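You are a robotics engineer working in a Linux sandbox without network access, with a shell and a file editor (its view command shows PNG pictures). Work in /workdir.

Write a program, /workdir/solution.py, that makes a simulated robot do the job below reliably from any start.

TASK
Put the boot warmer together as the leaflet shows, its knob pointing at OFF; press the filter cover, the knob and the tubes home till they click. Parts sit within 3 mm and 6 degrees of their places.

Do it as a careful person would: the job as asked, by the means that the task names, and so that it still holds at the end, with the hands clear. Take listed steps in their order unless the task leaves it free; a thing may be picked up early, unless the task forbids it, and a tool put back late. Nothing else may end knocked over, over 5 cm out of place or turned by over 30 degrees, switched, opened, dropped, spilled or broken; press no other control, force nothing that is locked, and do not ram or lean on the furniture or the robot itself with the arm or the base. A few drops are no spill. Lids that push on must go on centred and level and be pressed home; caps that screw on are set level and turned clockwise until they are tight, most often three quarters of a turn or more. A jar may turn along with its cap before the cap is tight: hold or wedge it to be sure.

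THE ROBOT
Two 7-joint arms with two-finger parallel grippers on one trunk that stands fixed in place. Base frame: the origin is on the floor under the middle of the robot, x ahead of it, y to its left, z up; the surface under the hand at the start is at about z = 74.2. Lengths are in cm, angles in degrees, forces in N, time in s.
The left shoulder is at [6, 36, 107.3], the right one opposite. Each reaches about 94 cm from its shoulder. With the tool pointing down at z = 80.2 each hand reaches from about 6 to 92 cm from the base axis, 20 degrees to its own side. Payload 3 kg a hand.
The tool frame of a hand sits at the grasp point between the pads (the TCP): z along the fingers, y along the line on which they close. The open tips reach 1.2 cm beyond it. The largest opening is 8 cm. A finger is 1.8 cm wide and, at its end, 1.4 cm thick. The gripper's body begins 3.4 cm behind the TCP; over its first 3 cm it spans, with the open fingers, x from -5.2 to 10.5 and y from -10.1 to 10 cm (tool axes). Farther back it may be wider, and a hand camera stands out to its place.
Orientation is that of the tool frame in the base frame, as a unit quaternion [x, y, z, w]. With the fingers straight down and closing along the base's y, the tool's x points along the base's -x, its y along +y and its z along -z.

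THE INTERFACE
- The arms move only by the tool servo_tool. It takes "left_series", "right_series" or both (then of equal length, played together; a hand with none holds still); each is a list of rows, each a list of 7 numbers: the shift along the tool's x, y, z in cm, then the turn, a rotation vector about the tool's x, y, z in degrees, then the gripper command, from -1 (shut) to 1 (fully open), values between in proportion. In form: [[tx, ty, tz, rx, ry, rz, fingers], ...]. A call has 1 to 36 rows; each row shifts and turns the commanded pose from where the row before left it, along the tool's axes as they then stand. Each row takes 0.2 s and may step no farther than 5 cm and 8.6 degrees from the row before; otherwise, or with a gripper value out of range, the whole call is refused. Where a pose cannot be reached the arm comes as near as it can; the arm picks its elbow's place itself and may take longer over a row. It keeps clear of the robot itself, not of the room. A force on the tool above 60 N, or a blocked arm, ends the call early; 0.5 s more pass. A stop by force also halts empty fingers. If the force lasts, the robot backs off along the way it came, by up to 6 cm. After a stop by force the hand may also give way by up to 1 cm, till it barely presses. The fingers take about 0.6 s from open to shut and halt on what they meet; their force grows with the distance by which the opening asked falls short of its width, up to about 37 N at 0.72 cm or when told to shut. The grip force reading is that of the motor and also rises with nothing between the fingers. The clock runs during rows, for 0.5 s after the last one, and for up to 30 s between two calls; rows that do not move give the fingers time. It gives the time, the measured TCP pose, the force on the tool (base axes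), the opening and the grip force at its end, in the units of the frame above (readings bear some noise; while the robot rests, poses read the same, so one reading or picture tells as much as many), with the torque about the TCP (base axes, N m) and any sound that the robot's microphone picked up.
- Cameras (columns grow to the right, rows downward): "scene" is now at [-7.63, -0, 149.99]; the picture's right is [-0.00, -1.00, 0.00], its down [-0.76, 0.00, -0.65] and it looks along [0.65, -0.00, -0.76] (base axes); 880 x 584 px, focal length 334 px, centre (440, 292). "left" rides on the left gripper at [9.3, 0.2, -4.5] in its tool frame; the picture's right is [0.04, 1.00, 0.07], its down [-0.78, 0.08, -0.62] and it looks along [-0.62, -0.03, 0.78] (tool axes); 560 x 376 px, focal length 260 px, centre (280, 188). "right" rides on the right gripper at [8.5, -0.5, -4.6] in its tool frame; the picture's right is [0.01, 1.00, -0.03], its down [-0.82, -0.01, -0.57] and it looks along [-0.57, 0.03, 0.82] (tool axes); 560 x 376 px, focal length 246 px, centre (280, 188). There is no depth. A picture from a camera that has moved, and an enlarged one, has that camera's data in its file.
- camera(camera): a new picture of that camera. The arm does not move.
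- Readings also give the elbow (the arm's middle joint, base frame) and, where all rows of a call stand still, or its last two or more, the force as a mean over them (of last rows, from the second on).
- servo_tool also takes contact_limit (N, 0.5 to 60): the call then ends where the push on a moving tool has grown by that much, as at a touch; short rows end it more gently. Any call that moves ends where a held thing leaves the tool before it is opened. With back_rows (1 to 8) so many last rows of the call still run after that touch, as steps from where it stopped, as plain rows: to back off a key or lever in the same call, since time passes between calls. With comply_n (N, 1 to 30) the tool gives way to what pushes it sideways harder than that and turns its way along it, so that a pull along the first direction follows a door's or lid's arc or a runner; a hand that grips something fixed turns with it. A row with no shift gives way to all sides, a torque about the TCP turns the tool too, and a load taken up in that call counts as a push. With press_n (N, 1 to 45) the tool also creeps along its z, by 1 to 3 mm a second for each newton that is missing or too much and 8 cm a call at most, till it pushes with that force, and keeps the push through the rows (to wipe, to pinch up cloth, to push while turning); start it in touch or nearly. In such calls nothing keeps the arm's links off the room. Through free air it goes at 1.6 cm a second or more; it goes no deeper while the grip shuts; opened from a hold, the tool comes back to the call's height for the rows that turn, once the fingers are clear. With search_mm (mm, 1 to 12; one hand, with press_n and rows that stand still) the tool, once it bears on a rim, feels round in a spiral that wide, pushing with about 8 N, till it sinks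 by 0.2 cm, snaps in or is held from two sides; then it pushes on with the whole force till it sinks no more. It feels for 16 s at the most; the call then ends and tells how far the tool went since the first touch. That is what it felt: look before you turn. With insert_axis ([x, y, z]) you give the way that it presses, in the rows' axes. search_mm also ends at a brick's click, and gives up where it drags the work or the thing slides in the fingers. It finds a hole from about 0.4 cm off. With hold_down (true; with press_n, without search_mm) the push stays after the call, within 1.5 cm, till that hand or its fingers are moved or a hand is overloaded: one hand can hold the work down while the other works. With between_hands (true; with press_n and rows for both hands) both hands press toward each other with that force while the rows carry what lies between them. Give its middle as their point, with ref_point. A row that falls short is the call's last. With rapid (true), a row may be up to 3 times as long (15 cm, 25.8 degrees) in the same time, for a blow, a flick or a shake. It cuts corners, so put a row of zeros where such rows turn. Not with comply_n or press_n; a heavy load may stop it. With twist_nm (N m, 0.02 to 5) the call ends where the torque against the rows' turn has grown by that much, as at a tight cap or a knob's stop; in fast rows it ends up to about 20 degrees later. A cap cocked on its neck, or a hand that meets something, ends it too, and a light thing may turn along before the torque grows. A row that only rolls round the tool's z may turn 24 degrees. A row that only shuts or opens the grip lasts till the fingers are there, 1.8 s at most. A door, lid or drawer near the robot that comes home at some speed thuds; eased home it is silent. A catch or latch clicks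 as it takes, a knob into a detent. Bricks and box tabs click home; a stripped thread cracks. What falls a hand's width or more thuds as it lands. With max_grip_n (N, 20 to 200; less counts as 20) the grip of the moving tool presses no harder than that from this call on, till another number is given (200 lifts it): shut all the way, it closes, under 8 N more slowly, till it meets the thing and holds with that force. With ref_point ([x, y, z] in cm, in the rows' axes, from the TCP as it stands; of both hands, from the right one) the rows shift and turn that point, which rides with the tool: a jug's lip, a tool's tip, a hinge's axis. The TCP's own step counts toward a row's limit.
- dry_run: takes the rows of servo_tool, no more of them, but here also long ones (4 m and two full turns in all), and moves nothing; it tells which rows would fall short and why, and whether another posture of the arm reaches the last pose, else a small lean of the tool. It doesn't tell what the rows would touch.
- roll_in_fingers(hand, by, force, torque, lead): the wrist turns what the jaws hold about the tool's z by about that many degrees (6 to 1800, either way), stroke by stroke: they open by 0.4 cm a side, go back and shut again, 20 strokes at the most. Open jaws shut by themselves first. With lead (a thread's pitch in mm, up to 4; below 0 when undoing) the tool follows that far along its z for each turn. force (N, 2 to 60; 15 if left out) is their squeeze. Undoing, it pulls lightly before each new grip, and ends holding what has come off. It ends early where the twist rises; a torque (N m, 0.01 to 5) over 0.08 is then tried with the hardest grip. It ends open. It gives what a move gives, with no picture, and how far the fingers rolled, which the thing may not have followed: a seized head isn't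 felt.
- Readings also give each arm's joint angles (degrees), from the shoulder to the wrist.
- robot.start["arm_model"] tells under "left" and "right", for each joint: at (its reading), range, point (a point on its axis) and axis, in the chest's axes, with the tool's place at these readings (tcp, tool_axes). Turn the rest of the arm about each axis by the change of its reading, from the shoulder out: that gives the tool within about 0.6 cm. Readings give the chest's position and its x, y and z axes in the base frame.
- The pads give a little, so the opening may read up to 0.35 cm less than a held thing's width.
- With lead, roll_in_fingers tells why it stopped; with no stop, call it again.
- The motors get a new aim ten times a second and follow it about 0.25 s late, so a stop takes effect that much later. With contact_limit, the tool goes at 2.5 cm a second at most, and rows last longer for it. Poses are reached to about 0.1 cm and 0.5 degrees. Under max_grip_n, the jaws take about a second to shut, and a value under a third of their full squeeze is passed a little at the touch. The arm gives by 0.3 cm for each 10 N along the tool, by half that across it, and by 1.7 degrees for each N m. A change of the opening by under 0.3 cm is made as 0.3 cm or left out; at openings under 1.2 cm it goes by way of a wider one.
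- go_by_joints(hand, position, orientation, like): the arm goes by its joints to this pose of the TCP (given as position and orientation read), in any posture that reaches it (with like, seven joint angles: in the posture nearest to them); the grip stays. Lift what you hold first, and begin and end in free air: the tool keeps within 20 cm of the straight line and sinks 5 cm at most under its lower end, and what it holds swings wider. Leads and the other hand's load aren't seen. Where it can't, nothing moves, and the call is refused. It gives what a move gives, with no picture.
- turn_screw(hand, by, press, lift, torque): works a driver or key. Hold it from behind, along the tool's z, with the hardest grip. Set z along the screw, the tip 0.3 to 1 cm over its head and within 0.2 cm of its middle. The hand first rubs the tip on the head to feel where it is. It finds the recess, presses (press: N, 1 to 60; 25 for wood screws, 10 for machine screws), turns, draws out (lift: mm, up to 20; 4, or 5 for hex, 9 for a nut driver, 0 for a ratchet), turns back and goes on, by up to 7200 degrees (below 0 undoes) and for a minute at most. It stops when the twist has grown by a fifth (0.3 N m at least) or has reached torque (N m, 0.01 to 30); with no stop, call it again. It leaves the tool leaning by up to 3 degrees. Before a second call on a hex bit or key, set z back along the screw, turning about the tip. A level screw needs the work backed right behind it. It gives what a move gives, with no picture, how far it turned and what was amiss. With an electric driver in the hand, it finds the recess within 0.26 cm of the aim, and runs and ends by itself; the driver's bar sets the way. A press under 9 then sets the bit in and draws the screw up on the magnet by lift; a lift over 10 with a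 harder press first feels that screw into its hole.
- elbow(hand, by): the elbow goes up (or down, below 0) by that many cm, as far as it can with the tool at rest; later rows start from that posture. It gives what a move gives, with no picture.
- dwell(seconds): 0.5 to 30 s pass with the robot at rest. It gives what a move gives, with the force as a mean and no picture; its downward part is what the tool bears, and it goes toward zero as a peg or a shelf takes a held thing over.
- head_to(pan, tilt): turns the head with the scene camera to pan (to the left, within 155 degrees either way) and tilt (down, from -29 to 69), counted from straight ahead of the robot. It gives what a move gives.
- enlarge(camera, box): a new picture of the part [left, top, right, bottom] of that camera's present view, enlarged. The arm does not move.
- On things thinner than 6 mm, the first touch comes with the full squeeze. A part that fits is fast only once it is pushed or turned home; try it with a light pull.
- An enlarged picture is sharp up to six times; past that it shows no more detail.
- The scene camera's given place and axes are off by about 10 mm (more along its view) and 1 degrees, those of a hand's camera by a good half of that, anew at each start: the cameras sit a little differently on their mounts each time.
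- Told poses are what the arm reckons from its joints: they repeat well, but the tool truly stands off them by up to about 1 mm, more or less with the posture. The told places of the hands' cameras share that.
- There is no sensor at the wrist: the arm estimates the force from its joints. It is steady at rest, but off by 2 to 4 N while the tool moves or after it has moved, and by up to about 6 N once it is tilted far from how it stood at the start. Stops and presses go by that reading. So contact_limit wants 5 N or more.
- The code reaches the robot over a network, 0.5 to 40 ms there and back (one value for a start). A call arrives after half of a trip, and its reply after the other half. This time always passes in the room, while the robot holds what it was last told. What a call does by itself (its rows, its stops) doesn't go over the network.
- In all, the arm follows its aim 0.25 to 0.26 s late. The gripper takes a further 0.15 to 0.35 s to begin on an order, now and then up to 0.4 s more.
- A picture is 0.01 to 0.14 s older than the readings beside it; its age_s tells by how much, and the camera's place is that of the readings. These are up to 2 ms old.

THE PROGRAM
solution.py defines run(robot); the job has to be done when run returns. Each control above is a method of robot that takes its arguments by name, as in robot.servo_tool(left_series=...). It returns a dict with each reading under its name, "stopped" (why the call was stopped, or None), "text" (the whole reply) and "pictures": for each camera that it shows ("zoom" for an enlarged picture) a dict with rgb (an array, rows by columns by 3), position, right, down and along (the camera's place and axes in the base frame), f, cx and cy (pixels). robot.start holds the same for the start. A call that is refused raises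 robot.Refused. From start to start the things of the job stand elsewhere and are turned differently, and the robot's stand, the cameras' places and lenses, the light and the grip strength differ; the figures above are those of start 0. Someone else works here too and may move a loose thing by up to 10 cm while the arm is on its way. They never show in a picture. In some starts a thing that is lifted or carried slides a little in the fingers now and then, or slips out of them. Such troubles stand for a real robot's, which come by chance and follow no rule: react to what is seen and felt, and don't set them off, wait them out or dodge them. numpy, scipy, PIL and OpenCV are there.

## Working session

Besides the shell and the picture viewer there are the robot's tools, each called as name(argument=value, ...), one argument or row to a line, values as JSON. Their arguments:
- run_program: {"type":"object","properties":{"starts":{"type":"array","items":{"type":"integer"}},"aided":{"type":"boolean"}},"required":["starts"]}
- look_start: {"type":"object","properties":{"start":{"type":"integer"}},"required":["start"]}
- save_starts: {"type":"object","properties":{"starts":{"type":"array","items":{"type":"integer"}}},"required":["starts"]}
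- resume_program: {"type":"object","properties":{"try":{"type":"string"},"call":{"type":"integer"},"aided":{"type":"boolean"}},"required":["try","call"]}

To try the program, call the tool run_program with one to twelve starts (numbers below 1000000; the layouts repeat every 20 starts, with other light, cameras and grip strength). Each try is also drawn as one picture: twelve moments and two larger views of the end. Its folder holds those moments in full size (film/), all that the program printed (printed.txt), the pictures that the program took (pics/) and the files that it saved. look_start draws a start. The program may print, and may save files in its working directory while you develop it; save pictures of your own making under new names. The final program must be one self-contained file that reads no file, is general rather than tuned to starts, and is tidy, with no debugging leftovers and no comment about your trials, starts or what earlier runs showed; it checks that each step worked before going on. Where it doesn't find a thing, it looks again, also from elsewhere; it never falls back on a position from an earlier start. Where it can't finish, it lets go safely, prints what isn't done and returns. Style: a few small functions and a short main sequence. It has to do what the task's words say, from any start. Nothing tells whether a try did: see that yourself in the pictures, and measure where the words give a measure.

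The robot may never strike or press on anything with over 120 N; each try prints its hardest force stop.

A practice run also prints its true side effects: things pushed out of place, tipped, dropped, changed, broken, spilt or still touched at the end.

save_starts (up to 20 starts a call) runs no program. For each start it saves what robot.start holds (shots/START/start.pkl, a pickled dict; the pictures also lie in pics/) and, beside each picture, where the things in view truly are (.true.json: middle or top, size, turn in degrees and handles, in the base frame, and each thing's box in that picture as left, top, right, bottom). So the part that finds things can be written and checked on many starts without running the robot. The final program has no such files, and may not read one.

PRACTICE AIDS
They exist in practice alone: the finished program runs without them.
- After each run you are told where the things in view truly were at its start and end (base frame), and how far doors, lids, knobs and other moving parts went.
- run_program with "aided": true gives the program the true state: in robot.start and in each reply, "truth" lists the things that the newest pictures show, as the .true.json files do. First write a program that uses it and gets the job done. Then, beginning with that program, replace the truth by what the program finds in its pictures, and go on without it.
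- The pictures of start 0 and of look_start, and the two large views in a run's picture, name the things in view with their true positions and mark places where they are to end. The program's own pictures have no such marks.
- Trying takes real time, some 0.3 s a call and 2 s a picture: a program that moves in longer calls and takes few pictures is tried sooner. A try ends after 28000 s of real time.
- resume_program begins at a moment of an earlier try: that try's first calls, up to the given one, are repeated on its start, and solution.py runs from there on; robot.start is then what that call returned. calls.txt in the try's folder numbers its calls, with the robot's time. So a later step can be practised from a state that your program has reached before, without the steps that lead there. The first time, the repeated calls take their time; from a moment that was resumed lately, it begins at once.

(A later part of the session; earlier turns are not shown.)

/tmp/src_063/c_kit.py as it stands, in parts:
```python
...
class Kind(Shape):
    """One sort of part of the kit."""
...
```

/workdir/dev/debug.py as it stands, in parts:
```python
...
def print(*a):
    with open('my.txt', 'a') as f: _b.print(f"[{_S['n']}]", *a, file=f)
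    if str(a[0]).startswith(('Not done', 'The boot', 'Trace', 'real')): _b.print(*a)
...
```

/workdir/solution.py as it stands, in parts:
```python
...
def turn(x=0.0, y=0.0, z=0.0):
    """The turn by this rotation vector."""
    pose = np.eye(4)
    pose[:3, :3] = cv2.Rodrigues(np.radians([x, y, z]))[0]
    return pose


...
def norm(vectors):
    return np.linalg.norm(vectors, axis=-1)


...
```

run_program(
  starts=[252,253,254,255,256,257,258,259,260,261,262,263],
)

```text
start 252: the program ran to its end; ended at 684 s after 253 calls; force stops 0; side effects: none; picture: runs/064_start252/film.png
truly, at the start (base frame, cm): boot warmer base middle [65.4, 14.9, 77.5], turned -95.0 degrees; felt filter middle [46.0, 35.6, 74.9], turned -101.0 degrees; drip cup middle [63.4, -13.2, 74.8], turned 150.0 degrees; nozzle middle [55.9, 34.9, 77.5], turned -94.0 degrees; drip cup middle [50.6, -9.4, 74.8], turned -80.0 degrees; nozzle middle [63.9, -2.2, 77.5], turned -18.0 degrees; filter cover middle [81.8, -7.7, 75.1], turned 157.0 degrees; timer knob middle [72.0, 33.6, 74.9], turned -173.0 degrees; air tube middle [71.9, 39.6, 75.7], turned -82.0 degrees; air tube middle [83.3, 4.7, 75.7], turned 169.0 degrees; worn sole brush middle [63.4, 50.4, 76.1], turned -87.0 degrees; boot scraper middle [56.1, 65.1, 78.7], turned -85.0 degrees; thumb nut middle [46.5, 64.2, 77.4], turned -85.0 degrees; new sole brush middle [56.1, 65.1, 76.9], turned -85.0 degrees
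truly, at the end (base frame, cm): boot warmer base middle [65.4, 14.9, 77.5], turned -95.0 degrees; felt filter middle [62.2, 19.4, 79.8], turned -95.0 degrees; drip cup middle [68.2, 8.7, 81.8], turned 177.0 degrees; nozzle middle [68.2, 8.7, 95.0], turned -132.0 degrees; drip cup middle [69.3, 20.4, 81.8], turned -24.0 degrees; nozzle middle [69.3, 20.4, 95.0], turned -6.0 degrees; filter cover middle [62.2, 19.5, 80.0], turned 85.0 degrees; timer knob middle [61.2, 10.6, 79.8], turned -95.0 degrees; air tube middle [69.3, 20.4, 86.0], turned 69.0 degrees; air tube middle [68.2, 8.8, 86.0], turned -112.0 degrees; thumb nut middle [46.5, 64.2, 77.4], turned -85.0 degrees; boot scraper middle [56.1, 65.1, 78.7], turned -85.0 degrees; new sole brush middle [56.1, 65.1, 76.9], turned -85.0 degrees
truly, parts that move: light switch rocker turns from -7 (shut) to 7 (open) degrees: 7 at the start, 7 to 7 on the way, 7 at the end
Setback: the nozzle does not lie as it was seen.
The boot warmer is put together.

start 253: the program ran to its end; ended at 652 s after 245 calls; force stops 0; side effects: none; picture: runs/064_start253/film.png
truly, at the start (base frame, cm): boot warmer base middle [62.7, 3.3, 77.6], turned -82.0 degrees; felt filter middle [57.5, 19.9, 74.9], turned 55.0 degrees; drip cup middle [44.8, 14.6, 74.9], turned -64.0 degrees; nozzle middle [60.4, 29.1, 77.6], turned -97.0 degrees; drip cup middle [50.0, -23.4, 74.9], turned -149.0 degrees; nozzle middle [74.8, 6.5, 77.6], turned 125.0 degrees; filter cover middle [47.4, -6.0, 75.2], turned -158.0 degrees; timer knob middle [53.7, -12.3, 74.9], turned -98.0 degrees; air tube middle [70.1, 27.4, 75.8], turned -171.0 degrees; air tube middle [66.4, -18.5, 75.8], turned 73.0 degrees;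 worn sole brush middle [50.4, 37.6, 76.2], turned -82.0 degrees; thumb nut middle [41.0, 53.4, 77.5], turned -63.0 degrees; boot scraper middle [49.8, 57.9, 78.9], turned -63.0 degrees; new sole brush middle [49.8, 57.9, 77.0], turned -63.0 degrees; thumb nut middle [58.7, 62.4, 77.5], turned -63.0 degrees
truly, at the end (base frame, cm): boot warmer base middle [62.7, 3.3, 77.6], turned -82.0 degrees; felt filter middle [58.4, 7.0, 80.0], turned 98.0 degrees; drip cup middle [66.9, -2.3, 82.0], turned -109.0 degrees; nozzle middle [67.0, -2.1, 95.6], turned -149.0 degrees; drip cup middle [65.2, 9.7, 82.0], turned -112.0 degrees; nozzle middle [65.3, 9.7, 95.6], turned 70.0 degrees; filter cover middle [58.4, 7.1, 80.2], turned -82.0 degrees; timer knob middle [59.6, -2.1, 80.0], turned -82.0 degrees; air tube middle [65.3, 9.7, 86.4], turned 69.0 degrees; air tube middle [67.0, -2.2, 86.4], turned -82.0 degrees; thumb nut middle [41.0, 53.4, 77.5], turned -63.0 degrees; boot scraper middle [49.8, 57.9, 78.9], turned -63.0 degrees; new sole brush middle [49.8, 57.9, 77.0], turned -63.0 degrees; worn sole brush middle [50.4, 37.6, 76.2], turned -82.0 degrees; thumb nut middle [58.7, 62.4, 77.5], turned -63.0 degrees
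truly, parts that move: light switch rocker turns from -7 (shut) to 7 (open) degrees: 7 at the start, 7 to 7 on the way, 7 at the end
The boot warmer is put together.

start 254: the program ran to its end; ended at 712 s after 259 calls; force stops 0; side effects: none; picture: runs/064_start254/film.png
truly, at the start (base frame, cm): boot warmer base middle [64.3, 2.4, 78.1], turned -76.0 degrees; felt filter middle [58.6, 21.4, 75.3], turned -32.0 degrees; drip cup middle [45.8, -24.8, 75.3], turned -117.0 degrees; nozzle middle [49.1, 14.0, 78.1], turned 50.0 degrees; drip cup middle [43.4, -8.5, 75.3], turned 163.0 degrees; nozzle middle [64.1, -18.5, 78.1], turned -19.0 degrees; filter cover middle [55.8, -16.0, 75.6], turned -90.0 degrees; timer knob middle [68.9, 20.0, 75.3], turned 104.0 degrees; air tube middle [77.9, -1.7, 81.9], turned -18.0 degrees; air tube middle [77.1, -16.1, 76.2], turned 0.0 degrees; leaflet middle [92.1, 3.8, 87.7], turned -92.0 degrees; worn sole brush middle [56.8, 41.3, 76.6], turned -91.0 degrees; light switch rocker middle [107.2, 19.4, 124.7], turned to 7.0 degrees (shut -7.0, open 7.0)
truly, at the end (base frame, cm): boot warmer base middle [64.6, 2.3, 78.1], turned -75.0 degrees; felt filter middle [59.7, 5.7, 80.5], turned -75.0 degrees; drip cup middle [69.7, -2.7, 82.7], turned -76.0 degrees; nozzle middle [66.4, 9.3, 96.6], turned 2.0 degrees; drip cup middle [66.4, 9.2, 82.7], turned -159.0 degrees; nozzle middle [69.6, -2.7, 96.6], turned 2.0 degrees; filter cover middle [59.7, 5.6, 80.8], turned -75.0 degrees; timer knob middle [62.0, -3.5, 80.6], turned -75.0 degrees; air tube middle [69.7, -2.7, 87.1], turned 39.0 degrees; air tube middle [66.4, 9.2, 87.1], turned 21.0 degrees; thumb nut middle [46.1, 59.6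, 78.0], turned -85.0 degrees; boot scraper middle [56.2, 60.4, 79.4], turned -85.0 degrees; new sole brush middle [56.2, 60.4, 77.4], turned -85.0 degrees; worn sole brush middle [56.8, 41.3, 76.6], turned -91.0 degrees
truly, parts that move: light switch rocker turns from -7 (shut) to 7 (open) degrees: 7 at the start, 7 to 7 on the way, 7 at the end
Setback: the knob does not lie as it was seen.
The boot warmer is put together.

start 255: the program ran to its end; ended at 1147 s after 355 calls; force stops 0; side effects: none; picture: runs/064_start255/film.png
truly, at the start (base frame, cm): boot warmer base middle [48.0, -14.7, 78.0], turned -17.0 degrees; felt filter middle [30.5, 3.3, 75.0], turned -45.0 degrees; drip cup middle [48.5, 13.0, 75.0], turned 69.0 degrees; nozzle middle [44.4, 0.8, 77.9], turned 59.0 degrees; drip cup middle [39.9, -34.9, 75.0], turned -80.0 degrees; nozzle middle [33.4, -26.7, 77.9], turned -142.0 degrees; filter cover middle [29.2, -13.3, 75.3], turned 58.0 degrees; timer knob middle [25.4, -40.0, 75.0], turned 71.0 degrees; air tube middle [61.3, 9.0, 76.0], turned 130.0 degrees; air tube middle [46.7, -27.1, 82.0], turned 26.0 degrees; worn sole brush middle [52.7, 22.5, 76.2], turned -87.0 degrees; leaflet middle [79.1, -21.2, 88.3], turned -94.0 degrees; thumb nut middle [59.2, 38.4, 77.5], turned -97.0 degrees; boot scraper middle [49.5, 39.6, 78.9], turned -97.0 degrees; new sole brush middle [49.5, 39.6, 77.0], turned -97.0 degrees; thumb nut middle [39.7, 40.7, 77.5], turned -97.0 degrees
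truly, at the end (base frame, cm): boot warmer base middle [48.4, -14.3, 78.0], turned -15.0 degrees; felt filter middle [42.8, -17.0, 80.5], turned -16.0 degrees; drip cup middle [55.8, -12.4, 82.8], turned 9.0 degrees; nozzle middle [43.1, -9.0, 97.5], turned 62.0 degrees; drip cup middle [43.1, -9.0, 82.8], turned 113.0 degrees; nozzle middle [55.7, -12.4, 97.5], turned 161.0 degrees; filter cover middle [42.7, -16.9, 80.8], turned -15.0 degrees; timer knob middle [52.3, -19.8, 80.5], turned -17.0 degrees; air tube middle [55.7, -12.4, 87.5], turned 60.0 degrees; air tube middle [43.1, -9.0, 87.5], turned 50.0 degrees; thumb nut middle [39.7, 40.7, 77.5], turned -97.0 degrees; boot scraper middle [49.5, 39.6, 78.9], turned -97.0 degrees; new sole brush middle [49.5, 39.6, 77.0], turned -97.0 degrees
Setback: no way was found to take the knob.
Setback: the knob does not lie as it was seen.
The boot warmer is put together.

start 256: the program ran to its end; ended at 574 s after 220 calls; force stops 0; side effects: none; picture: runs/064_start256/film.png
truly, at the start (base frame, cm): boot warmer base middle [60.6, -19.8, 77.0], turned -95.0 degrees; felt filter middle [43.3, 21.7, 74.4], turned -154.0 degrees; drip cup middle [38.9, -14.8, 74.3], turned 150.0 degrees; nozzle middle [64.1, 12.1, 76.9], turned 156.0 degrees; drip cup middle [45.2, -20.7, 74.3], turned -19.0 degrees; nozzle middle [45.4, -13.3, 76.9], turned 133.0 degrees; filter cover middle [47.3, -31.2, 74.6], turned 97.0 degrees; timer knob middle [43.6, 9.0, 74.4], turned -99.0 degrees; air tube middle [53.3, -1.7, 75.2], turned 84.0 degrees; air tube middle [65.4, -40.0, 75.2], turned 35.0 degrees; leaflet middle [86.5, -4.3, 86.6], turned -91.0 degrees; worn sole brush middle [55.6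, 30.0, 75.6], turned -96.0 degrees
truly, at the end (base frame, cm): boot warmer base middle [60.4, -20.1, 77.0], turned -94.0 degrees; felt filter middle [57.3, -15.6, 79.3], turned -94.0 degrees; drip cup middle [64.2, -14.5, 81.3], turned -120.0 degrees; nozzle middle [64.2, -14.6, 94.5], turned -176.0 degrees; drip cup middle [63.4, -26.1, 81.3], turned 70.0 degrees; nozzle middle [63.4, -26.2, 94.5], turned 53.0 degrees; filter cover middle [57.2, -15.6, 79.5], turned 86.0 degrees; timer knob middle [56.3, -24.5, 79.3], turned -94.0 degrees; air tube middle [64.3, -14.5, 85.5], turned -94.0 degrees; air tube middle [63.4, -26.2, 85.5], turned -94.0 degrees; thumb nut middle [52.1, 48.5, 76.9], turned -101.0 degrees; boot scraper middle [61.6, 46.6, 78.3], turned -101.0 degrees
truly, parts that move: light switch rocker turns from -7 (shut) to 7 (open) degrees: 7 at the start, 7 to 7 on the way, 7 at the end
The boot warmer is put together.

start 257: the program ran to its end; ended at 818 s after 293 calls; force stops 0; side effects: none; picture: runs/064_start257/film.png
truly, at the start (base frame, cm): boot warmer base middle [51.6, 5.2, 76.8], turned -81.0 degrees; felt filter middle [40.5, -14.9, 74.1], turned 78.0 degrees; drip cup middle [64.2, -14.4, 74.1], turned -124.0 degrees; nozzle middle [39.3, 24.8, 76.7], turned -177.0 degrees; drip cup middle [54.6, -10.7, 74.1], turned -109.0 degrees; nozzle middle [40.0, -6.4, 76.7], turned -148.0 degrees; filter cover middle [37.8, 6.1, 74.3], turned -41.0 degrees; timer knob middle [32.1, 34.4, 74.1], turned 75.0 degrees; air tube middle [52.0, 27.4, 75.0], turned -143.0 degrees; air tube middle [66.6, 6.1, 75.0], turned 1.0 degrees; worn sole brush middle [39.7, 41.7, 75.4], turned -100.0 degrees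; leaflet middle [82.3, 18.0, 86.9], turned -91.0 degrees
truly, at the end (base frame, cm): boot warmer base middle [51.8, 5.5, 76.8], turned -82.0 degrees; felt filter middle [47.5, 9.2, 79.1], turned 98.0 degrees; drip cup middle [56.1, 0.0, 81.2], turned -114.0 degrees; nozzle middle [54.4, 11.9, 94.7], turned 176.0 degrees; drip cup middle [54.3, 11.8, 81.2], turned -145.0 degrees; nozzle middle [56.0, 0.0, 94.7], turned -122.0 degrees; filter cover middle [47.5, 9.3, 79.4], turned -82.0 degrees; timer knob middle [48.6, 0.2, 79.1], turned -83.0 degrees; air tube middle [54.4, 11.9, 85.5], turned 12.0 degrees; air tube middle [56.0, 0.0, 85.5], turned 38.0 degrees; thumb nut middle [37.2, 59.2, 76.8], turned -80.0 degrees; boot scraper middle [47.1, 60.9, 78.1], turned -80.0 degrees; worn sole brush middle [39.7, 41.7, 75.4], turned -100.0 degrees; new sole brush middle [47.1, 60.9, 76.2], turned -80.0 degrees; thumb nut middle [56.9, 62.6, 76.8], turned -80.0 degrees
Setback: the tube does not lie as it was seen.
Setback: the cup slipped.
The boot warmer is put together.

start 258: the program ran to its end; ended at 668 s after 251 calls; force stops 0; side effects: none; picture: runs/064_start258/film.png
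truly, at the start (base frame, cm): boot warmer base middle [57.2, 0.2, 77.9], turned -99.0 degrees; felt filter middle [61.6, -18.7, 74.9], turned -97.0 degrees; drip cup middle [70.4, -24.6, 74.9], turned -31.0 degrees; nozzle middle [72.2, 11.6, 77.8], turned 151.0 degrees; drip cup middle [40.2, -0.5, 74.9], turned 81.0 degrees; nozzle middle [60.0, -26.3, 77.8], turned -31.0 degrees; filter cover middle [67.9, 18.9, 75.2], turned -15.0 degrees; timer knob middle [45.1, -24.8, 74.9], turned -59.0 degrees; air tube middle [48.2, 21.2, 75.9], turned -114.0 degrees; air tube middle [39.9, -15.2, 75.9], turned -33.0 degrees; worn sole brush middle [59.2, 38.6, 76.1], turned -86.0 degrees; boot scraper middle [48.1, 56.6, 78.7], turned -92.0 degrees; new sole brush middle [48.1, 56.6, 76.8], turned -92.0 degrees; thumb nut middle [38.4, 57.0, 77.4], turned -92.0 degrees; leaflet middle [87.0, -3.0, 86.5], turned -91.0 degrees; thumb nut middle [57.8, 56.3, 77.4], turned -92.0 degrees
truly, at the end (base frame, cm): boot warmer base middle [57.3, 0.2, 77.9], turned -100.0 degrees; felt filter middle [54.1, 5.6, 80.4], turned -100.0 degrees; drip cup middle [60.0, -6.9, 82.7], turned 6.0 degrees; nozzle middle [62.1, 6.1, 97.5], turned 119.0 degrees; drip cup middle [62.0, 6.1, 82.7], turned 31.0 degrees; nozzle middle [59.9, -6.8, 97.5], turned -10.0 degrees; filter cover middle [54.1, 5.6, 80.7], turned -100.0 degrees; timer knob middle [52.2, -4.3, 80.4], turned -99.0 degrees; air tube middle [62.1, 6.1, 87.4], turned -84.0 degrees; air tube middle [59.9, -6.9, 87.4], turned -84.0 degrees; thumb nut middle [38.4, 57.0, 77.4], turned -92.0 degrees; boot scraper middle [48.1, 56.6, 78.7], turned -92.0 degrees; new sole brush middle [48.1, 56.6, 76.8], turned -92.0 degrees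; thumb nut middle [57.8, 56.3, 77.4], turned -92.0 degrees
truly, parts that move: light switch rocker turns from -7 (shut) to 7 (open) degrees: 7 at the start, 7 to 7 on the way, 7 at the end
The boot warmer is put together.

start 259: the program ran to its end; ended at 739 s after 274 calls; force stops 0; side effects: none; picture: runs/064_start259/film.png
truly, at the start (base frame, cm): boot warmer base middle [62.1, -9.0, 78.2], turned -102.0 degrees; felt filter middle [62.9, 9.2, 75.5], turned 105.0 degrees; drip cup middle [74.3, -16.8, 75.5], turned -103.0 degrees; nozzle middle [50.6, 10.0, 78.1], turned -9.0 degrees; drip cup middle [59.2, -30.2, 75.5], turned -98.0 degrees; nozzle middle [71.6, -39.8, 78.1], turned 30.0 degrees; filter cover middle [49.4, -8.8, 75.8], turned -7.0 degrees; timer knob middle [57.3, 20.8, 75.5], turned 96.0 degrees; air tube middle [76.5, 12.9, 76.4], turned -68.0 degrees; air tube middle [44.5, -33.7, 76.4], turned 142.0 degrees; worn sole brush middle [58.6, 27.3, 76.9], turned -90.0 degrees; boot scraper middle [56.5, 45.2, 79.6], turned -81.0 degrees; thumb nut middle [66.4, 46.8, 78.2], turned -81.0 degrees; new sole brush middle [56.5, 45.2, 77.6], turned -81.0 degrees; thumb nut middle [46.7, 43.7, 78.2], turned -81.0 degrees; leaflet middle [89.6, 46.6, 87.1], turned -90.0 degrees
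truly, at the end (base frame, cm): boot warmer base middle [62.2, -8.9, 78.2], turned -102.0 degrees; felt filter middle [59.7, -4.0, 80.4], turned 78.0 degrees; drip cup middle [66.7, -3.8, 82.4], turned 53.0 degrees; nozzle middle [64.4, -15.2, 95.5], turned -35.0 degrees; drip cup middle [64.3, -15.2, 82.4], turned -59.0 degrees; nozzle middle [66.7, -3.9, 95.5], turned 27.0 degrees; filter cover middle [59.6, -4.0, 80.6], turned 78.0 degrees; timer knob middle [57.6, -12.7, 80.4], turned -101.0 degrees; air tube middle [64.4, -15.2, 86.6], turned -178.0 degrees; air tube middle [66.7, -3.9, 86.6], turned -87.0 degrees; thumb nut middle [46.7, 43.7, 78.2], turned -81.0 degrees; boot scraper middle [56.5, 45.2, 79.6], turned -81.0 degrees; new sole brush middle [56.5, 45.2, 77.6], turned -81.0 degrees
Setback: the tube slipped.
Setback: the tube slipped.
The boot warmer is put together.

start 260: the program ran to its end; ended at 717 s after 261 calls; force stops 0; side effects: none; picture: runs/064_start260/film.png
truly, at the start (base frame, cm): boot warmer base middle [64.1, 10.3, 77.6], turned 4.0 degrees; felt filter middle [54.7, 22.7, 75.0], turned 134.0 degrees; drip cup middle [67.7, -8.0, 75.0], turned 165.0 degrees; nozzle middle [58.5, 32.0, 77.5], turned 91.0 degrees; drip cup middle [69.8, -17.0, 75.0], turned 147.0 degrees; nozzle middle [48.4, 5.9, 77.5], turned -45.0 degrees; filter cover middle [56.8, -4.7, 75.3], turned 80.0 degrees; timer knob middle [75.7, 34.0, 75.0], turned -122.0 degrees; air tube middle [62.6, 39.2, 75.9], turned 100.0 degrees; air tube middle [57.6, -16.7, 75.9], turned -57.0 degrees; worn sole brush middle [60.2, 46.4, 76.3], turned -80.0 degrees; boot scraper middle [62.1, 67.0, 79.0], turned -89.0 degrees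; thumb nut middle [52.3, 66.8, 77.6], turned -89.0 degrees; new sole brush middle [62.1, 67.0, 77.1], turned -89.0 degrees
truly, at the end (base frame, cm): boot warmer base middle [64.1, 10.3, 77.6], turned 5.0 degrees; felt filter middle [60.2, 6.5, 79.8], turned -175.0 degrees; drip cup middle [69.5, 14.1, 81.8], turned -155.0 degrees; nozzle middle [69.5, 14.1, 94.8], turned 130.0 degrees; drip cup middle [58.1, 13.1, 81.8], turned 142.0 degrees; nozzle middle [58.0, 13.1, 94.8], turned 19.0 degrees; filter cover middle [60.2, 6.4, 80.1], turned 4.0 degrees; timer knob middle [69.0, 7.0, 79.9], turned 5.0 degrees; air tube middle [69.5, 14.1, 86.0], turned 96.0 degrees; air tube middle [58.1, 13.1, 86.0], turned -67.0 degrees; thumb nut middle [52.3, 66.8, 77.6], turned -89.0 degrees
truly, parts that move: light switch rocker turns from -7 (shut) to 7 (open) degrees: 7 at the start, 7 to 7 on the way, 7 at the end
Setback: the nozzle slipped.
Setback: the tube does not lie as it was seen.
The boot warmer is put together.

start 261: the program ran to its end; ended at 613 s after 229 calls; force stops 0; side effects: none; picture: runs/064_start261/film.png
truly, at the start (base frame, cm): boot warmer base middle [56.8, -14.4, 77.2], turned -7.0 degrees; felt filter middle [46.9, -28.8, 74.5], turned 38.0 degrees; drip cup middle [38.2, -9.3, 74.4], turned 163.0 degrees; nozzle middle [67.1, 4.5, 77.1], turned 177.0 degrees; drip cup middle [51.5, 18.0, 74.4], turned -166.0 degrees; nozzle middle [30.8, -32.6, 77.1], turned -36.0 degrees; filter cover middle [57.9, -28.3, 74.7], turned -148.0 degrees; timer knob middle [32.1, -11.8, 74.5], turned 118.0 degrees; air tube middle [47.5, 6.4, 75.4], turned -24.0 degrees; air tube middle [39.8, -38.0, 75.4],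 turned 84.0 degrees; worn sole brush middle [54.7, 27.4, 75.7], turned -106.0 degrees; thumb nut middle [63.4, 41.2, 77.0], turned -112.0 degrees; boot scraper middle [54.6, 44.7, 78.3], turned -112.0 degrees
truly, at the end (base frame, cm): boot warmer base middle [56.8, -14.4, 77.2], turned -7.0 degrees; felt filter middle [52.0, -17.6, 79.5], turned 173.0 degrees; drip cup middle [51.2, -10.2, 81.6], turned 145.0 degrees; nozzle middle [51.2, -10.3, 95.2], turned 124.0 degrees; drip cup middle [63.1, -11.7, 81.6], turned -141.0 degrees; nozzle middle [63.2, -11.7, 95.2], turned 43.0 degrees; filter cover middle [52.0, -17.6, 79.8], turned -7.0 degrees; timer knob middle [61.1, -18.9, 79.5], turned -7.0 degrees; air tube middle [51.2, -10.3, 86.0], turned 83.0 degrees; air tube middle [63.2, -11.7, 86.0], turned -82.0 degrees; thumb nut middle [45.7, 48.2, 77.0], turned -112.0 degrees; boot scraper middle [54.6, 44.7, 78.3], turned -112.0 degrees; new sole brush middle [54.6, 44.7, 76.4], turned -112.0 degrees
truly, parts that move: light switch rocker turns from -7 (shut) to 7 (open) degrees: 7 at the start, 7 to 7 on the way, 7 at the end
Setback: the nozzle does not lie as it was seen.
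The boot warmer is put together.

start 262: the program ran to its end; ended at 733 s after 272 calls; force stops 0; side effects: none; picture: runs/064_start262/film.png
truly, at the start (base frame, cm): boot warmer base middle [62.0, -18.8, 78.1], turned -109.0 degrees; felt filter middle [54.0, 6.2, 75.3], turned -147.0 degrees; drip cup middle [56.2, -41.7, 75.3], turned 75.0 degrees; nozzle middle [65.3, 10.6, 78.0], turned -53.0 degrees; drip cup middle [74.6, -24.0, 75.3], turned -8.0 degrees; nozzle middle [45.4, -9.4, 78.0], turned 17.0 degrees; filter cover middle [43.3, -18.0, 75.6], turned -92.0 degrees; timer knob middle [73.0, -36.9, 75.3], turned 93.0 degrees; air tube middle [76.5, 3.6, 76.2], turned -8.0 degrees; air tube middle [45.5, -39.5, 76.2], turned 124.0 degrees; worn sole brush middle [63.7, 23.3, 76.6], turned -93.0 degrees; thumb nut middle [70.3, 42.5, 78.0], turned -95.0 degrees; boot scraper middle [60.3, 43.4, 79.4], turned -95.0 degrees; new sole brush middle [60.3, 43.4, 77.4], turned -95.0 degrees; leaflet middle [94.3, 39.2, 88.3], turned -96.0 degrees; thumb nut middle [50.2, 44.4, 78.0], turned -95.0 degrees
truly, at the end (base frame, cm): boot warmer base middle [62.3, -18.9, 78.1], turned -107.0 degrees; felt filter middle [60.1, -13.6, 80.4], turned -107.0 degrees; drip cup middle [64.0, -25.7, 82.6], turned 59.0 degrees; nozzle middle [67.5, -14.2, 96.3], turned -40.0 degrees; drip cup middle [67.6, -14.2, 82.6], turned 81.0 degrees; nozzle middle [63.9, -25.8, 96.3], turned -29.0 degrees; filter cover middle [60.1, -13.6, 80.7], turned -107.0 degrees; timer knob middle [57.1, -22.5, 80.5], turned -107.0 degrees; air tube middle [63.9, -25.8, 87.0], turned 175.0 degrees; air tube middle [67.5, -14.1, 87.0], turned -76.0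 degrees; thumb nut middle [50.2, 44.4, 78.0], turned -95.0 degrees; boot scraper middle [60.3, 43.4, 79.4], turned -95.0 degrees
Setback: the cover slipped.
Setback: the knob does not lie as it was seen.
The boot warmer is put together.

start 263: the program ran to its end; ended at 831 s after 304 calls; force stops 0; side effects: none; picture: runs/064_start263/film.png
truly, at the start (base frame, cm): boot warmer base middle [66.4, -16.6, 77.0], turned -93.0 degrees; felt filter middle [63.1, 7.5, 74.2], turned -130.0 degrees; drip cup middle [48.5, -38.6, 74.1], turned 119.0 degrees; nozzle middle [57.3, 16.5, 76.9], turned -128.0 degrees; drip cup middle [80.8, -25.5, 74.1], turned 111.0 degrees; nozzle middle [81.0, -12.5, 76.9], turned 53.0 degrees; filter cover middle [50.1, -16.1, 74.4], turned -161.0 degrees; timer knob middle [51.8, -5.9, 74.2], turned 132.0 degrees; air tube middle [77.1, 11.0, 75.1], turned 54.0 degrees; air tube middle [70.3, -38.9, 75.1], turned 21.0 degrees
truly, at the end (base frame, cm): boot warmer base middle [66.2, -17.0, 77.0], turned -95.0 degrees; felt filter middle [62.9, -12.1, 79.4], turned -96.0 degrees; drip cup middle [70.4, -11.1, 81.5], turned 137.0 degrees; nozzle middle [70.3, -11.1, 95.5], turned 174.0 degrees; drip cup middle [69.1, -23.5, 81.5], turned 48.0 degrees; nozzle middle [69.2, -23.4, 95.5], turned 91.0 degrees; filter cover middle [62.8, -12.1, 79.6], turned -95.0 degrees; timer knob middle [61.7, -21.5, 79.4], turned -96.0 degrees; air tube middle [69.1, -23.5, 86.0], turned 176.0 degrees; air tube middle [70.3, -11.2, 86.0], turned -92.0 degrees; thumb nut middle [55.8, 44.6, 76.7], turned -99.0 degrees
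Setback: the cover slipped.
Setback: the cover slipped.
The boot warmer is put together.
```

```bash
cd /workdir && ls runs/064_start252 && cat runs/064_start252/printed.txt | cut -c1-200 && grep -n "SEATS\b" -B3 -A8 src/c_kit.py | head -70; for r in runs/064_*; do echo $r $(grep -c -i "snap" $r/calls.txt); done; head -5 runs/064_start252/calls.txt | cut -c1-250
```

```text
calls.txt
film
film.png
pics
printed.txt
solution.py
Setback: the nozzle does not lie as it was seen.
The boot warmer is put together.
55-# `rim` is the height at which it meets the seat's edge if it comes down off centre.
56-Seat = namedtuple("Seat", "name spot floor rim")
57-TUBE_TOP = DECK + TUBE_LENGTH
58:SEATS = [Seat("felt", FRAME, DECK, FRAME_TOP), Seat("cover", FRAME, DECK, FRAME_TOP), Seat("knob", SPINDLE, DECK, 5.36),
59-         *[Seat("tube", socket, DECK, SOCKET_TOP) for socket in SOCKETS],
60-         *[Seat("cup", socket, SOCKET_TOP, TUBE_TOP) for socket in SOCKETS],
61-         *[Seat("nozzle", socket, TUBE_TOP - 1.37, TUBE_TOP) for socket in SOCKETS]]
62-# The parts that click home, each with the opening at which the fingertips bear on its top.
63-CLICKING = {"cover": 2.4, "knob": 1.3, "tube": 2.0}
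64-
65-
66-class Kind(Shape):
runs/064_start252 0
runs/064_start253 0
runs/064_start254 0
runs/064_start255 0
runs/064_start256 0
runs/064_start257 0
runs/064_start258 0
runs/064_start259 0
runs/064_start260 0
runs/064_start261 0
runs/064_start262 0
runs/064_start263 0
1 0.1 s camera
2 0.1 s camera
3 0.2 s camera
4 4.1 s servo_tool
5 9.3 s servo_tool
```

View /workdir/runs/064_start259/film.png

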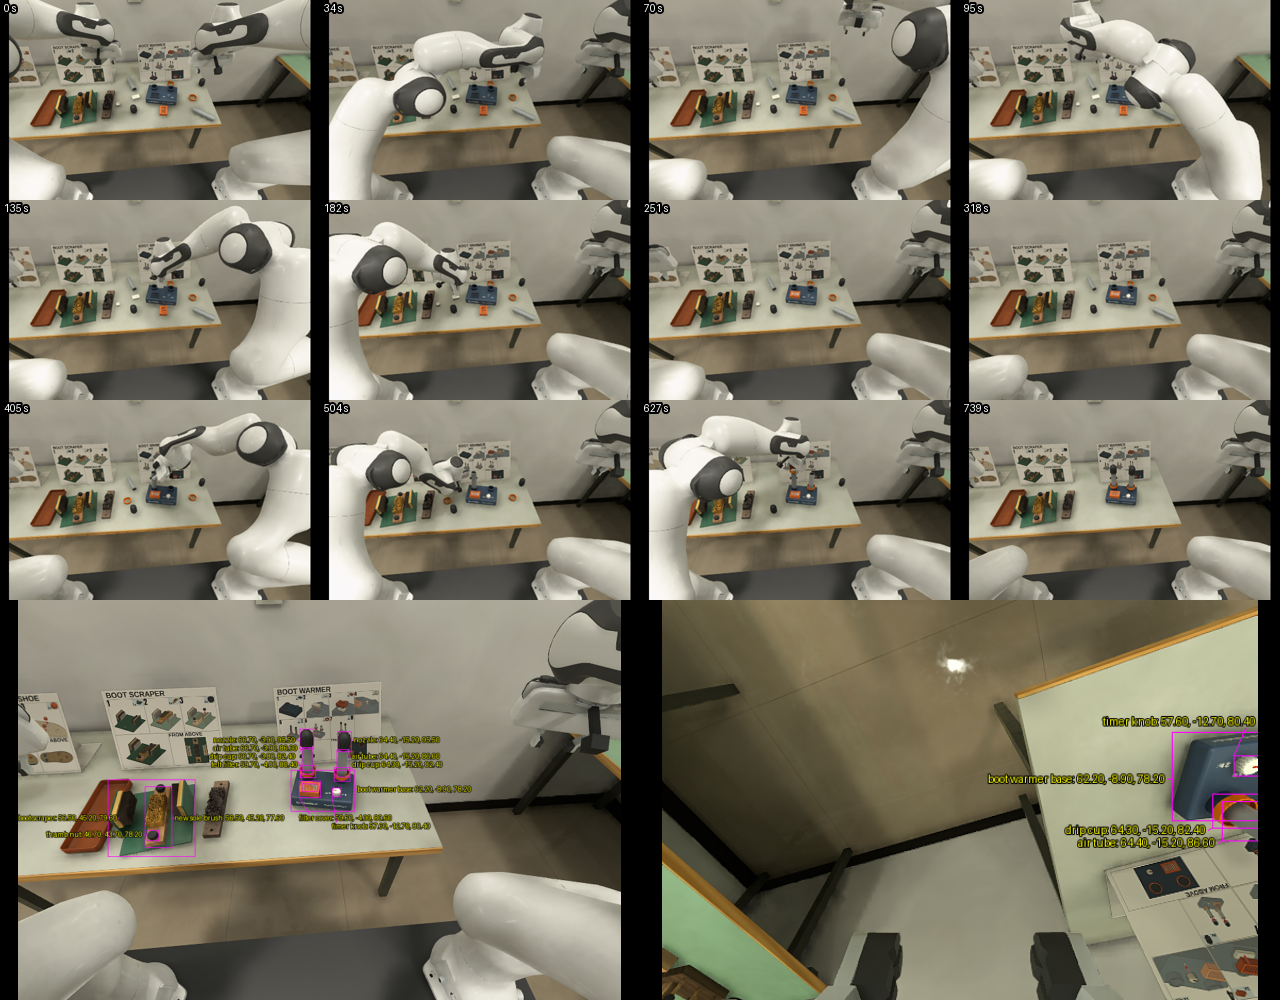

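```bash
cd /workdir && sed -n 1,54p src/c_kit.py | cut -c1-130 && cat > dev/ends.py <<'EOF'
"""Rows: start, then base x y z yaw | felt | cover | knob (x y z yaw) | tube tube cup cup nozzle nozzle (x y z)."""
import sys, numpy as np
sys.path.insert(0,'/workdir')
import solution as S
def check(line):
    v=[float(t) for t in line.replace('|',' ').replace(',',' ').split()]
    st=int(v[0]); v=v[1:]
    base,felt,cover,knob=np.reshape(v[:16],(4,4)); rest=np.reshape(v[16:],(6,3))
    names=['felt','cover','knob','tube','tube','cup','cup','nozzle','nozzle']
    P=np.vstack([felt[:3],cover[:3],knob[:3],rest])
    L=(P-base[:3])@S.turn(z=base[3])[:3,:3]
    K={n:S.Kind(n,1.0) for n in S.SOLIDS}
    M=[]
    for n,l in zip(names,L):
        c=[np.r_[s.spot,s.floor]+K[n].middle*[0,0,1]-K['base'].middle for s in S.SEATS if s.name==n]
        M.append(min(c,key=lambda m:np.linalg.norm(m*1.15-l)))
    M=np.array(M); sc=(M*L).sum()/(M*M).sum()
    distinct=len({tuple(m.round(2)) for m in M})==9
    e=np.linalg.norm(L-sc*M,axis=1)
    w=lambda a,p:(a+p/2)%p-p/2
    print(st,'scale %.3f'%sc,'worst %.1f mm (%s)'%(10*e.max(),names[e.argmax()]),'dz mm',(10*(L-sc*M)[:,2]).round(1).tolist(),'yaw felt/cover/knob',w(felt[3]-base[3],180),w(cover[3]-base[3],180),w(knob[3]-base[3],360),distinct)
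for line in sys.stdin:
    if line.strip(): check(line)
EOF
python3 dev/ends.py <<'EOF'
252 65.4 14.9 77.5 -95|62.2 19.4 79.8 -95|62.2 19.5 80.0 85|61.2 10.6 79.8 -95|69.3 20.4 86.0|68.2 8.8 86.0|68.2 8.7 81.8|69.3 20.4 81.8|68.2 8.7 95.0|69.3 20.4 95.0
253 62.7 3.3 77.6 -82|58.4 7.0 80.0 98|58.4 7.1 80.2 -82|59.6 -2.1 80.0 -82|65.3 9.7 86.4|67.0 -2.2 86.4|66.9 -2.3 82.0|65.2 9.7 82.0|67.0 -2.1 95.6|65.3 9.7 95.6
254 64.6 2.3 78.1 -75|59.7 5.7 80.5 -75|59.7 5.6 80.8 -75|62.0 -3.5 80.6 -75|69.7 -2.7 87.1|66.4 9.2 87.1|69.7 -2.7 82.7|66.4 9.2 82.7|66.4 9.3 96.6|69.6 -2.7 96.6
255 48.4 -14.3 78.0 -15|42.8 -17.0 80.5 -16|42.7 -16.9 80.8 -15|52.3 -19.8 80.5 -17|55.7 -12.4 87.5|43.1 -9.0 87.5|55.8 -12.4 82.8|43.1 -9.0 82.8|43.1 -9.0 97.5|55.7 -12.4 97.5
256 60.4 -20.1 77.0 -94|57.3 -15.6 79.3 -94|57.2 -15.6 79.5 86|56.3 -24.5 79.3 -94|64.3 -14.5 85.5|63.4 -26.2 85.5|64.2 -14.5 81.3|63.4 -26.1 81.3|64.2 -14.6 94.5|63.4 -26.2 94.5
257 51.8 5.5 76.8 -82|47.5 9.2 79.1 98|47.5 9.3 79.4 -82|48.6 0.2 79.1 -83|54.4 11.9 85.5|56.0 0.0 85.5|56.1 0.0 81.2|54.3 11.8 81.2|54.4 11.9 94.7|56.0 0.0 94.7
258 57.3 0.2 77.9 -100|54.1 5.6 80.4 -100|54.1 5.6 80.7 -100|52.2 -4.3 80.4 -99|62.1 6.1 87.4|59.9 -6.9 87.4|60.0 -6.9 82.7|62.0 6.1 82.7|62.1 6.1 97.5|59.9 -6.8 97.5
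259 62.2 -8.9 78.2 -102|59.7 -4.0 80.4 78|59.6 -4.0 80.6 78|57.6 -12.7 80.4 -101|64.4 -15.2 86.6|66.7 -3.9 86.6|66.7 -3.8 82.4|64.3 -15.2 82.4|64.4 -15.2 95.5|66.7 -3.9 95.5
260 64.1 10.3 77.6 5|60.2 6.5 79.8 -175|60.2 6.4 80.1 4|69.0 7.0 79.9 5|69.5 14.1 86.0|58.1 13.1 86.0|69.5 14.1 81.8|58.1 13.1 81.8|69.5 14.1 94.8|58.0 13.1 94.8
261 56.8 -14.4 77.2 -7|52.0 -17.6 79.5 173|52.0 -17.6 79.8 -7|61.1 -18.9 79.5 -7|51.2 -10.3 86.0|63.2 -11.7 86.0|51.2 -10.2 81.6|63.1 -11.7 81.6|51.2 -10.3 95.2|63.2 -11.7 95.2
262 62.3 -18.9 78.1 -107|60.1 -13.6 80.4 -107|60.1 -13.6 80.7 -107|57.1 -22.5 80.5 -107|63.9 -25.8 87.0|67.5 -14.1 87.0|64.0 -25.7 82.6|67.6 -14.2 82.6|67.5 -14.2 96.3|63.9 -25.8 96.3
263 66.2 -17.0 77.0 -95|62.9 -12.1 79.4 -96|62.8 -12.1 79.6 -95|61.7 -21.5 79.4 -96|69.1 -23.5 86.0|70.3 -11.2 86.0|70.4 -11.1 81.5|69.1 -23.5 81.5|70.3 -11.1 95.5|69.2 -23.4 95.5
EOF
```

```text
# ---------------------------------------------------------------- the kit

DECK, FRAME_TOP, SOCKET_TOP, TUBE_LENGTH = 4.5, 5.17, 6.4, 13.0
FRAME, SPINDLE, SOCKETS = (-3.92, -3.29), (4.33, -3.44), [(-5.375, 3.135), (5.375, 3.135)]
USUAL_SCALE, ROUGH_TABLE_HEIGHT = 1.15, 74.2


def arc(centre, radii, start, stop, points=5):
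    angles = np.radians(np.linspace(start, stop, points))
    return list(np.add(centre, np.c_[np.cos(angles), np.sin(angles)] * radii))


def rings(*corners):
    """A closed profile through these corners."""
    start = np.mean([corners[0], corners[-1]], axis=0)
    return [start, *corners, start]


SOLIDS = {
    "base": [
        Solid([(-6.5, 0), *arc((-0.78, 0.8), 0.78, -90, 0), *arc((-0.74, DECK - 0.74), 0.74, 0, 90), (-6.5, DECK)],
              half=(9.5, 6.5), corner=0.78),
        *[Solid(rings((2.08, DECK), (2.08, 6.32), (2, SOCKET_TOP), (1.72, SOCKET_TOP), (1.58, 6.26), (1.58, DECK)),
                at=socket) for socket in SOCKETS],
        Solid(rings((0, DECK), (0, FRAME_TOP), (-0.21, FRAME_TOP), (-0.21, DECK)), half=(2.66, 1.87), at=FRAME),
        *[stripe((0.155, 1.25), np.add(FRAME, (0.482 * k, 0)), DECK + 0.02) for k in range(-4, 5)],
        Solid([(0.25, DECK), (0.25, 5.3), (0, 5.37)], at=SPINDLE)],
    "felt": [block((2.35, 1.57), 1.55)],
    "cover": [Solid([(-2.245, 1.63), (-0.31, 1.63), (-0.31, 0), (0, 0), (0, 1.96), (-2.245, 1.96)], half=(3.03, 2.245)),
              *[stripe((0.168, 1.31), (0.69 * k, 0), 1.97) for k in range(-3, 4)]],
    "knob": [Solid([(0, 0), (1.26, 0), (1.26, 1.3), (1.13, 1.5), (0, 1.5)]), stripe((0.565, 0.14), (-0.565, 0), 1.53)],
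    "tube": [Solid(rings((1.558, 0), (1.558, TUBE_LENGTH), (1.3, TUBE_LENGTH), (1.3, 0)))],
    "cup": [Solid(rings((2.51, 0), (2.51, 1.46), (2.27, 1.46), (2.27, 0.47), (1.61, 0.47), (1.61, 0)))],
    "nozzle": [Solid([(0, 0), (1.08, 0), (1.21, 0.12), (1.22, 1.37), (1.89, 1.37), (1.89, 4.25), (1.64, 5.33),
                      (1.0, 6.08), (0, 6.3)])],
}

# Ranges of lightness and of warmth (red over blue), as logarithms of their ratio to the table's.
COLOURS = {
    "base": ((-1.5, -0.1), (-0.9, -0.2)), "felt": ((-0.45, 1.0), (-0.12, 0.15)), "cover": ((-1.3, 0.5), (0.4, 3.0)),
    "knob": ((-0.45, 1.0), (-0.15, 0.2)), "tube": ((-0.7, 0.6), (-0.3, 0.07)), "cup": ((-1.3, 0.5), (0.4, 3.0)),
    "nozzle": ((-2.2, -0.4), (-0.25, 0.1)),
}

# How a part usually rests, and how else it may: its turn, and the yaw after which it looks the same.
RESTS = {"base": [(turn(), 360)], "felt": [(turn(), 180)], "cover": [(turn(), 180)], "knob": [(turn(), 0)],
         "tube": [(turn(x=90), 180), (turn(), 0)], "cup": [(turn(), 0)], "nozzle": [(turn(), 0)]}
ODD_RESTS = {"felt": [(turn(x=90), 180), (turn(y=90), 180)],
             "cover": [(turn(x=90), 360), (turn(y=90), 360), (turn(x=180), 180)],
             "knob": [(turn(x=90), 360), (turn(x=180), 0)], "tube": [],
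             "cup": [(turn(x=90), 360), (turn(x=180), 0)], "nozzle": [(turn(x=90), 360)]}
AGAINST_BASE = {"tube": [(turn(x=tilt), 360) for tilt in range(20, 80, 10)]}

# The leaflet's steps. `spot` and `floor` tell where on the base the part's underside ends up,
252 scale 1.089 worst 1.2 mm (cup) dz mm [0.4, 0.1, 0.5, 0.1, 0.1, 0.2, 0.2, 0.1, 0.1] yaw felt/cover/knob 0.0 0.0 0.0 True
253 scale 1.120 worst 1.7 mm (cup) dz mm [0.8, 0.4, 0.9, 0.6, 0.6, -0.0, -0.0, 0.1, 0.1] yaw felt/cover/knob 0.0 0.0 0.0 True
254 scale 1.152 worst 1.4 mm (knob) dz mm [0.1, 0.7, 1.2, 0.1, 0.1, 0.7, 0.7, -0.1, -0.1] yaw felt/cover/knob 0.0 0.0 0.0 True
255 scale 1.214 worst 1.4 mm (knob) dz mm [-0.2, 0.2, -0.1, 0.3, 0.3, 0.3, 0.3, -0.1, -0.1] yaw felt/cover/knob -1.0 0.0 -2.0 True
256 scale 1.088 worst 1.8 mm (felt) dz mm [0.4, 0.1, 0.5, 0.1, 0.1, 0.2, 0.2, 0.2, 0.2] yaw felt/cover/knob 0.0 0.0 0.0 True
257 scale 1.114 worst 1.7 mm (cup) dz mm [-0.1, 0.5, -0.0, 0.1, 0.1, 0.2, 0.2, 0.1, 0.1] yaw felt/cover/knob 0.0 0.0 -1.0 True
258 scale 1.219 worst 2.3 mm (cup) dz mm [-0.3, 0.1, -0.2, -0.1, -0.1, 0.1, 0.1, 0.1, 0.1] yaw felt/cover/knob 0.0 0.0 1.0 True
259 scale 1.077 worst 1.4 mm (cup) dz mm [-0.3, -0.6, -0.2, 0.0, 0.0, -0.3, -0.3, 0.0, 0.0] yaw felt/cover/knob 0.0 0.0 1.0 True
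260 scale 1.070 worst 1.0 mm (knob) dz mm [-0.2, 0.5, 0.9, 0.5, 0.5, -0.1, -0.1, 0.1, 0.1] yaw felt/cover/knob 0.0 -1.0 0.0 True
261 scale 1.121 worst 1.4 mm (tube) dz mm [-0.3, 0.4, -0.1, 0.6, 0.6, -0.0, -0.0, -0.0, -0.0] yaw felt/cover/knob 0.0 0.0 0.0 True
262 scale 1.134 worst 1.5 mm (cup) dz mm [-0.5, 0.1, 0.6, 0.5, 0.5, 0.4, 0.4, -0.2, -0.2] yaw felt/cover/knob 0.0 0.0 0.0 True
263 scale 1.151 worst 1.7 mm (knob) dz mm [0.1, -0.3, 0.2, 0.2, 0.2, -0.2, -0.2, 0.1, 0.1] yaw felt/cover/knob -1.0 0.0 -1.0 True
```

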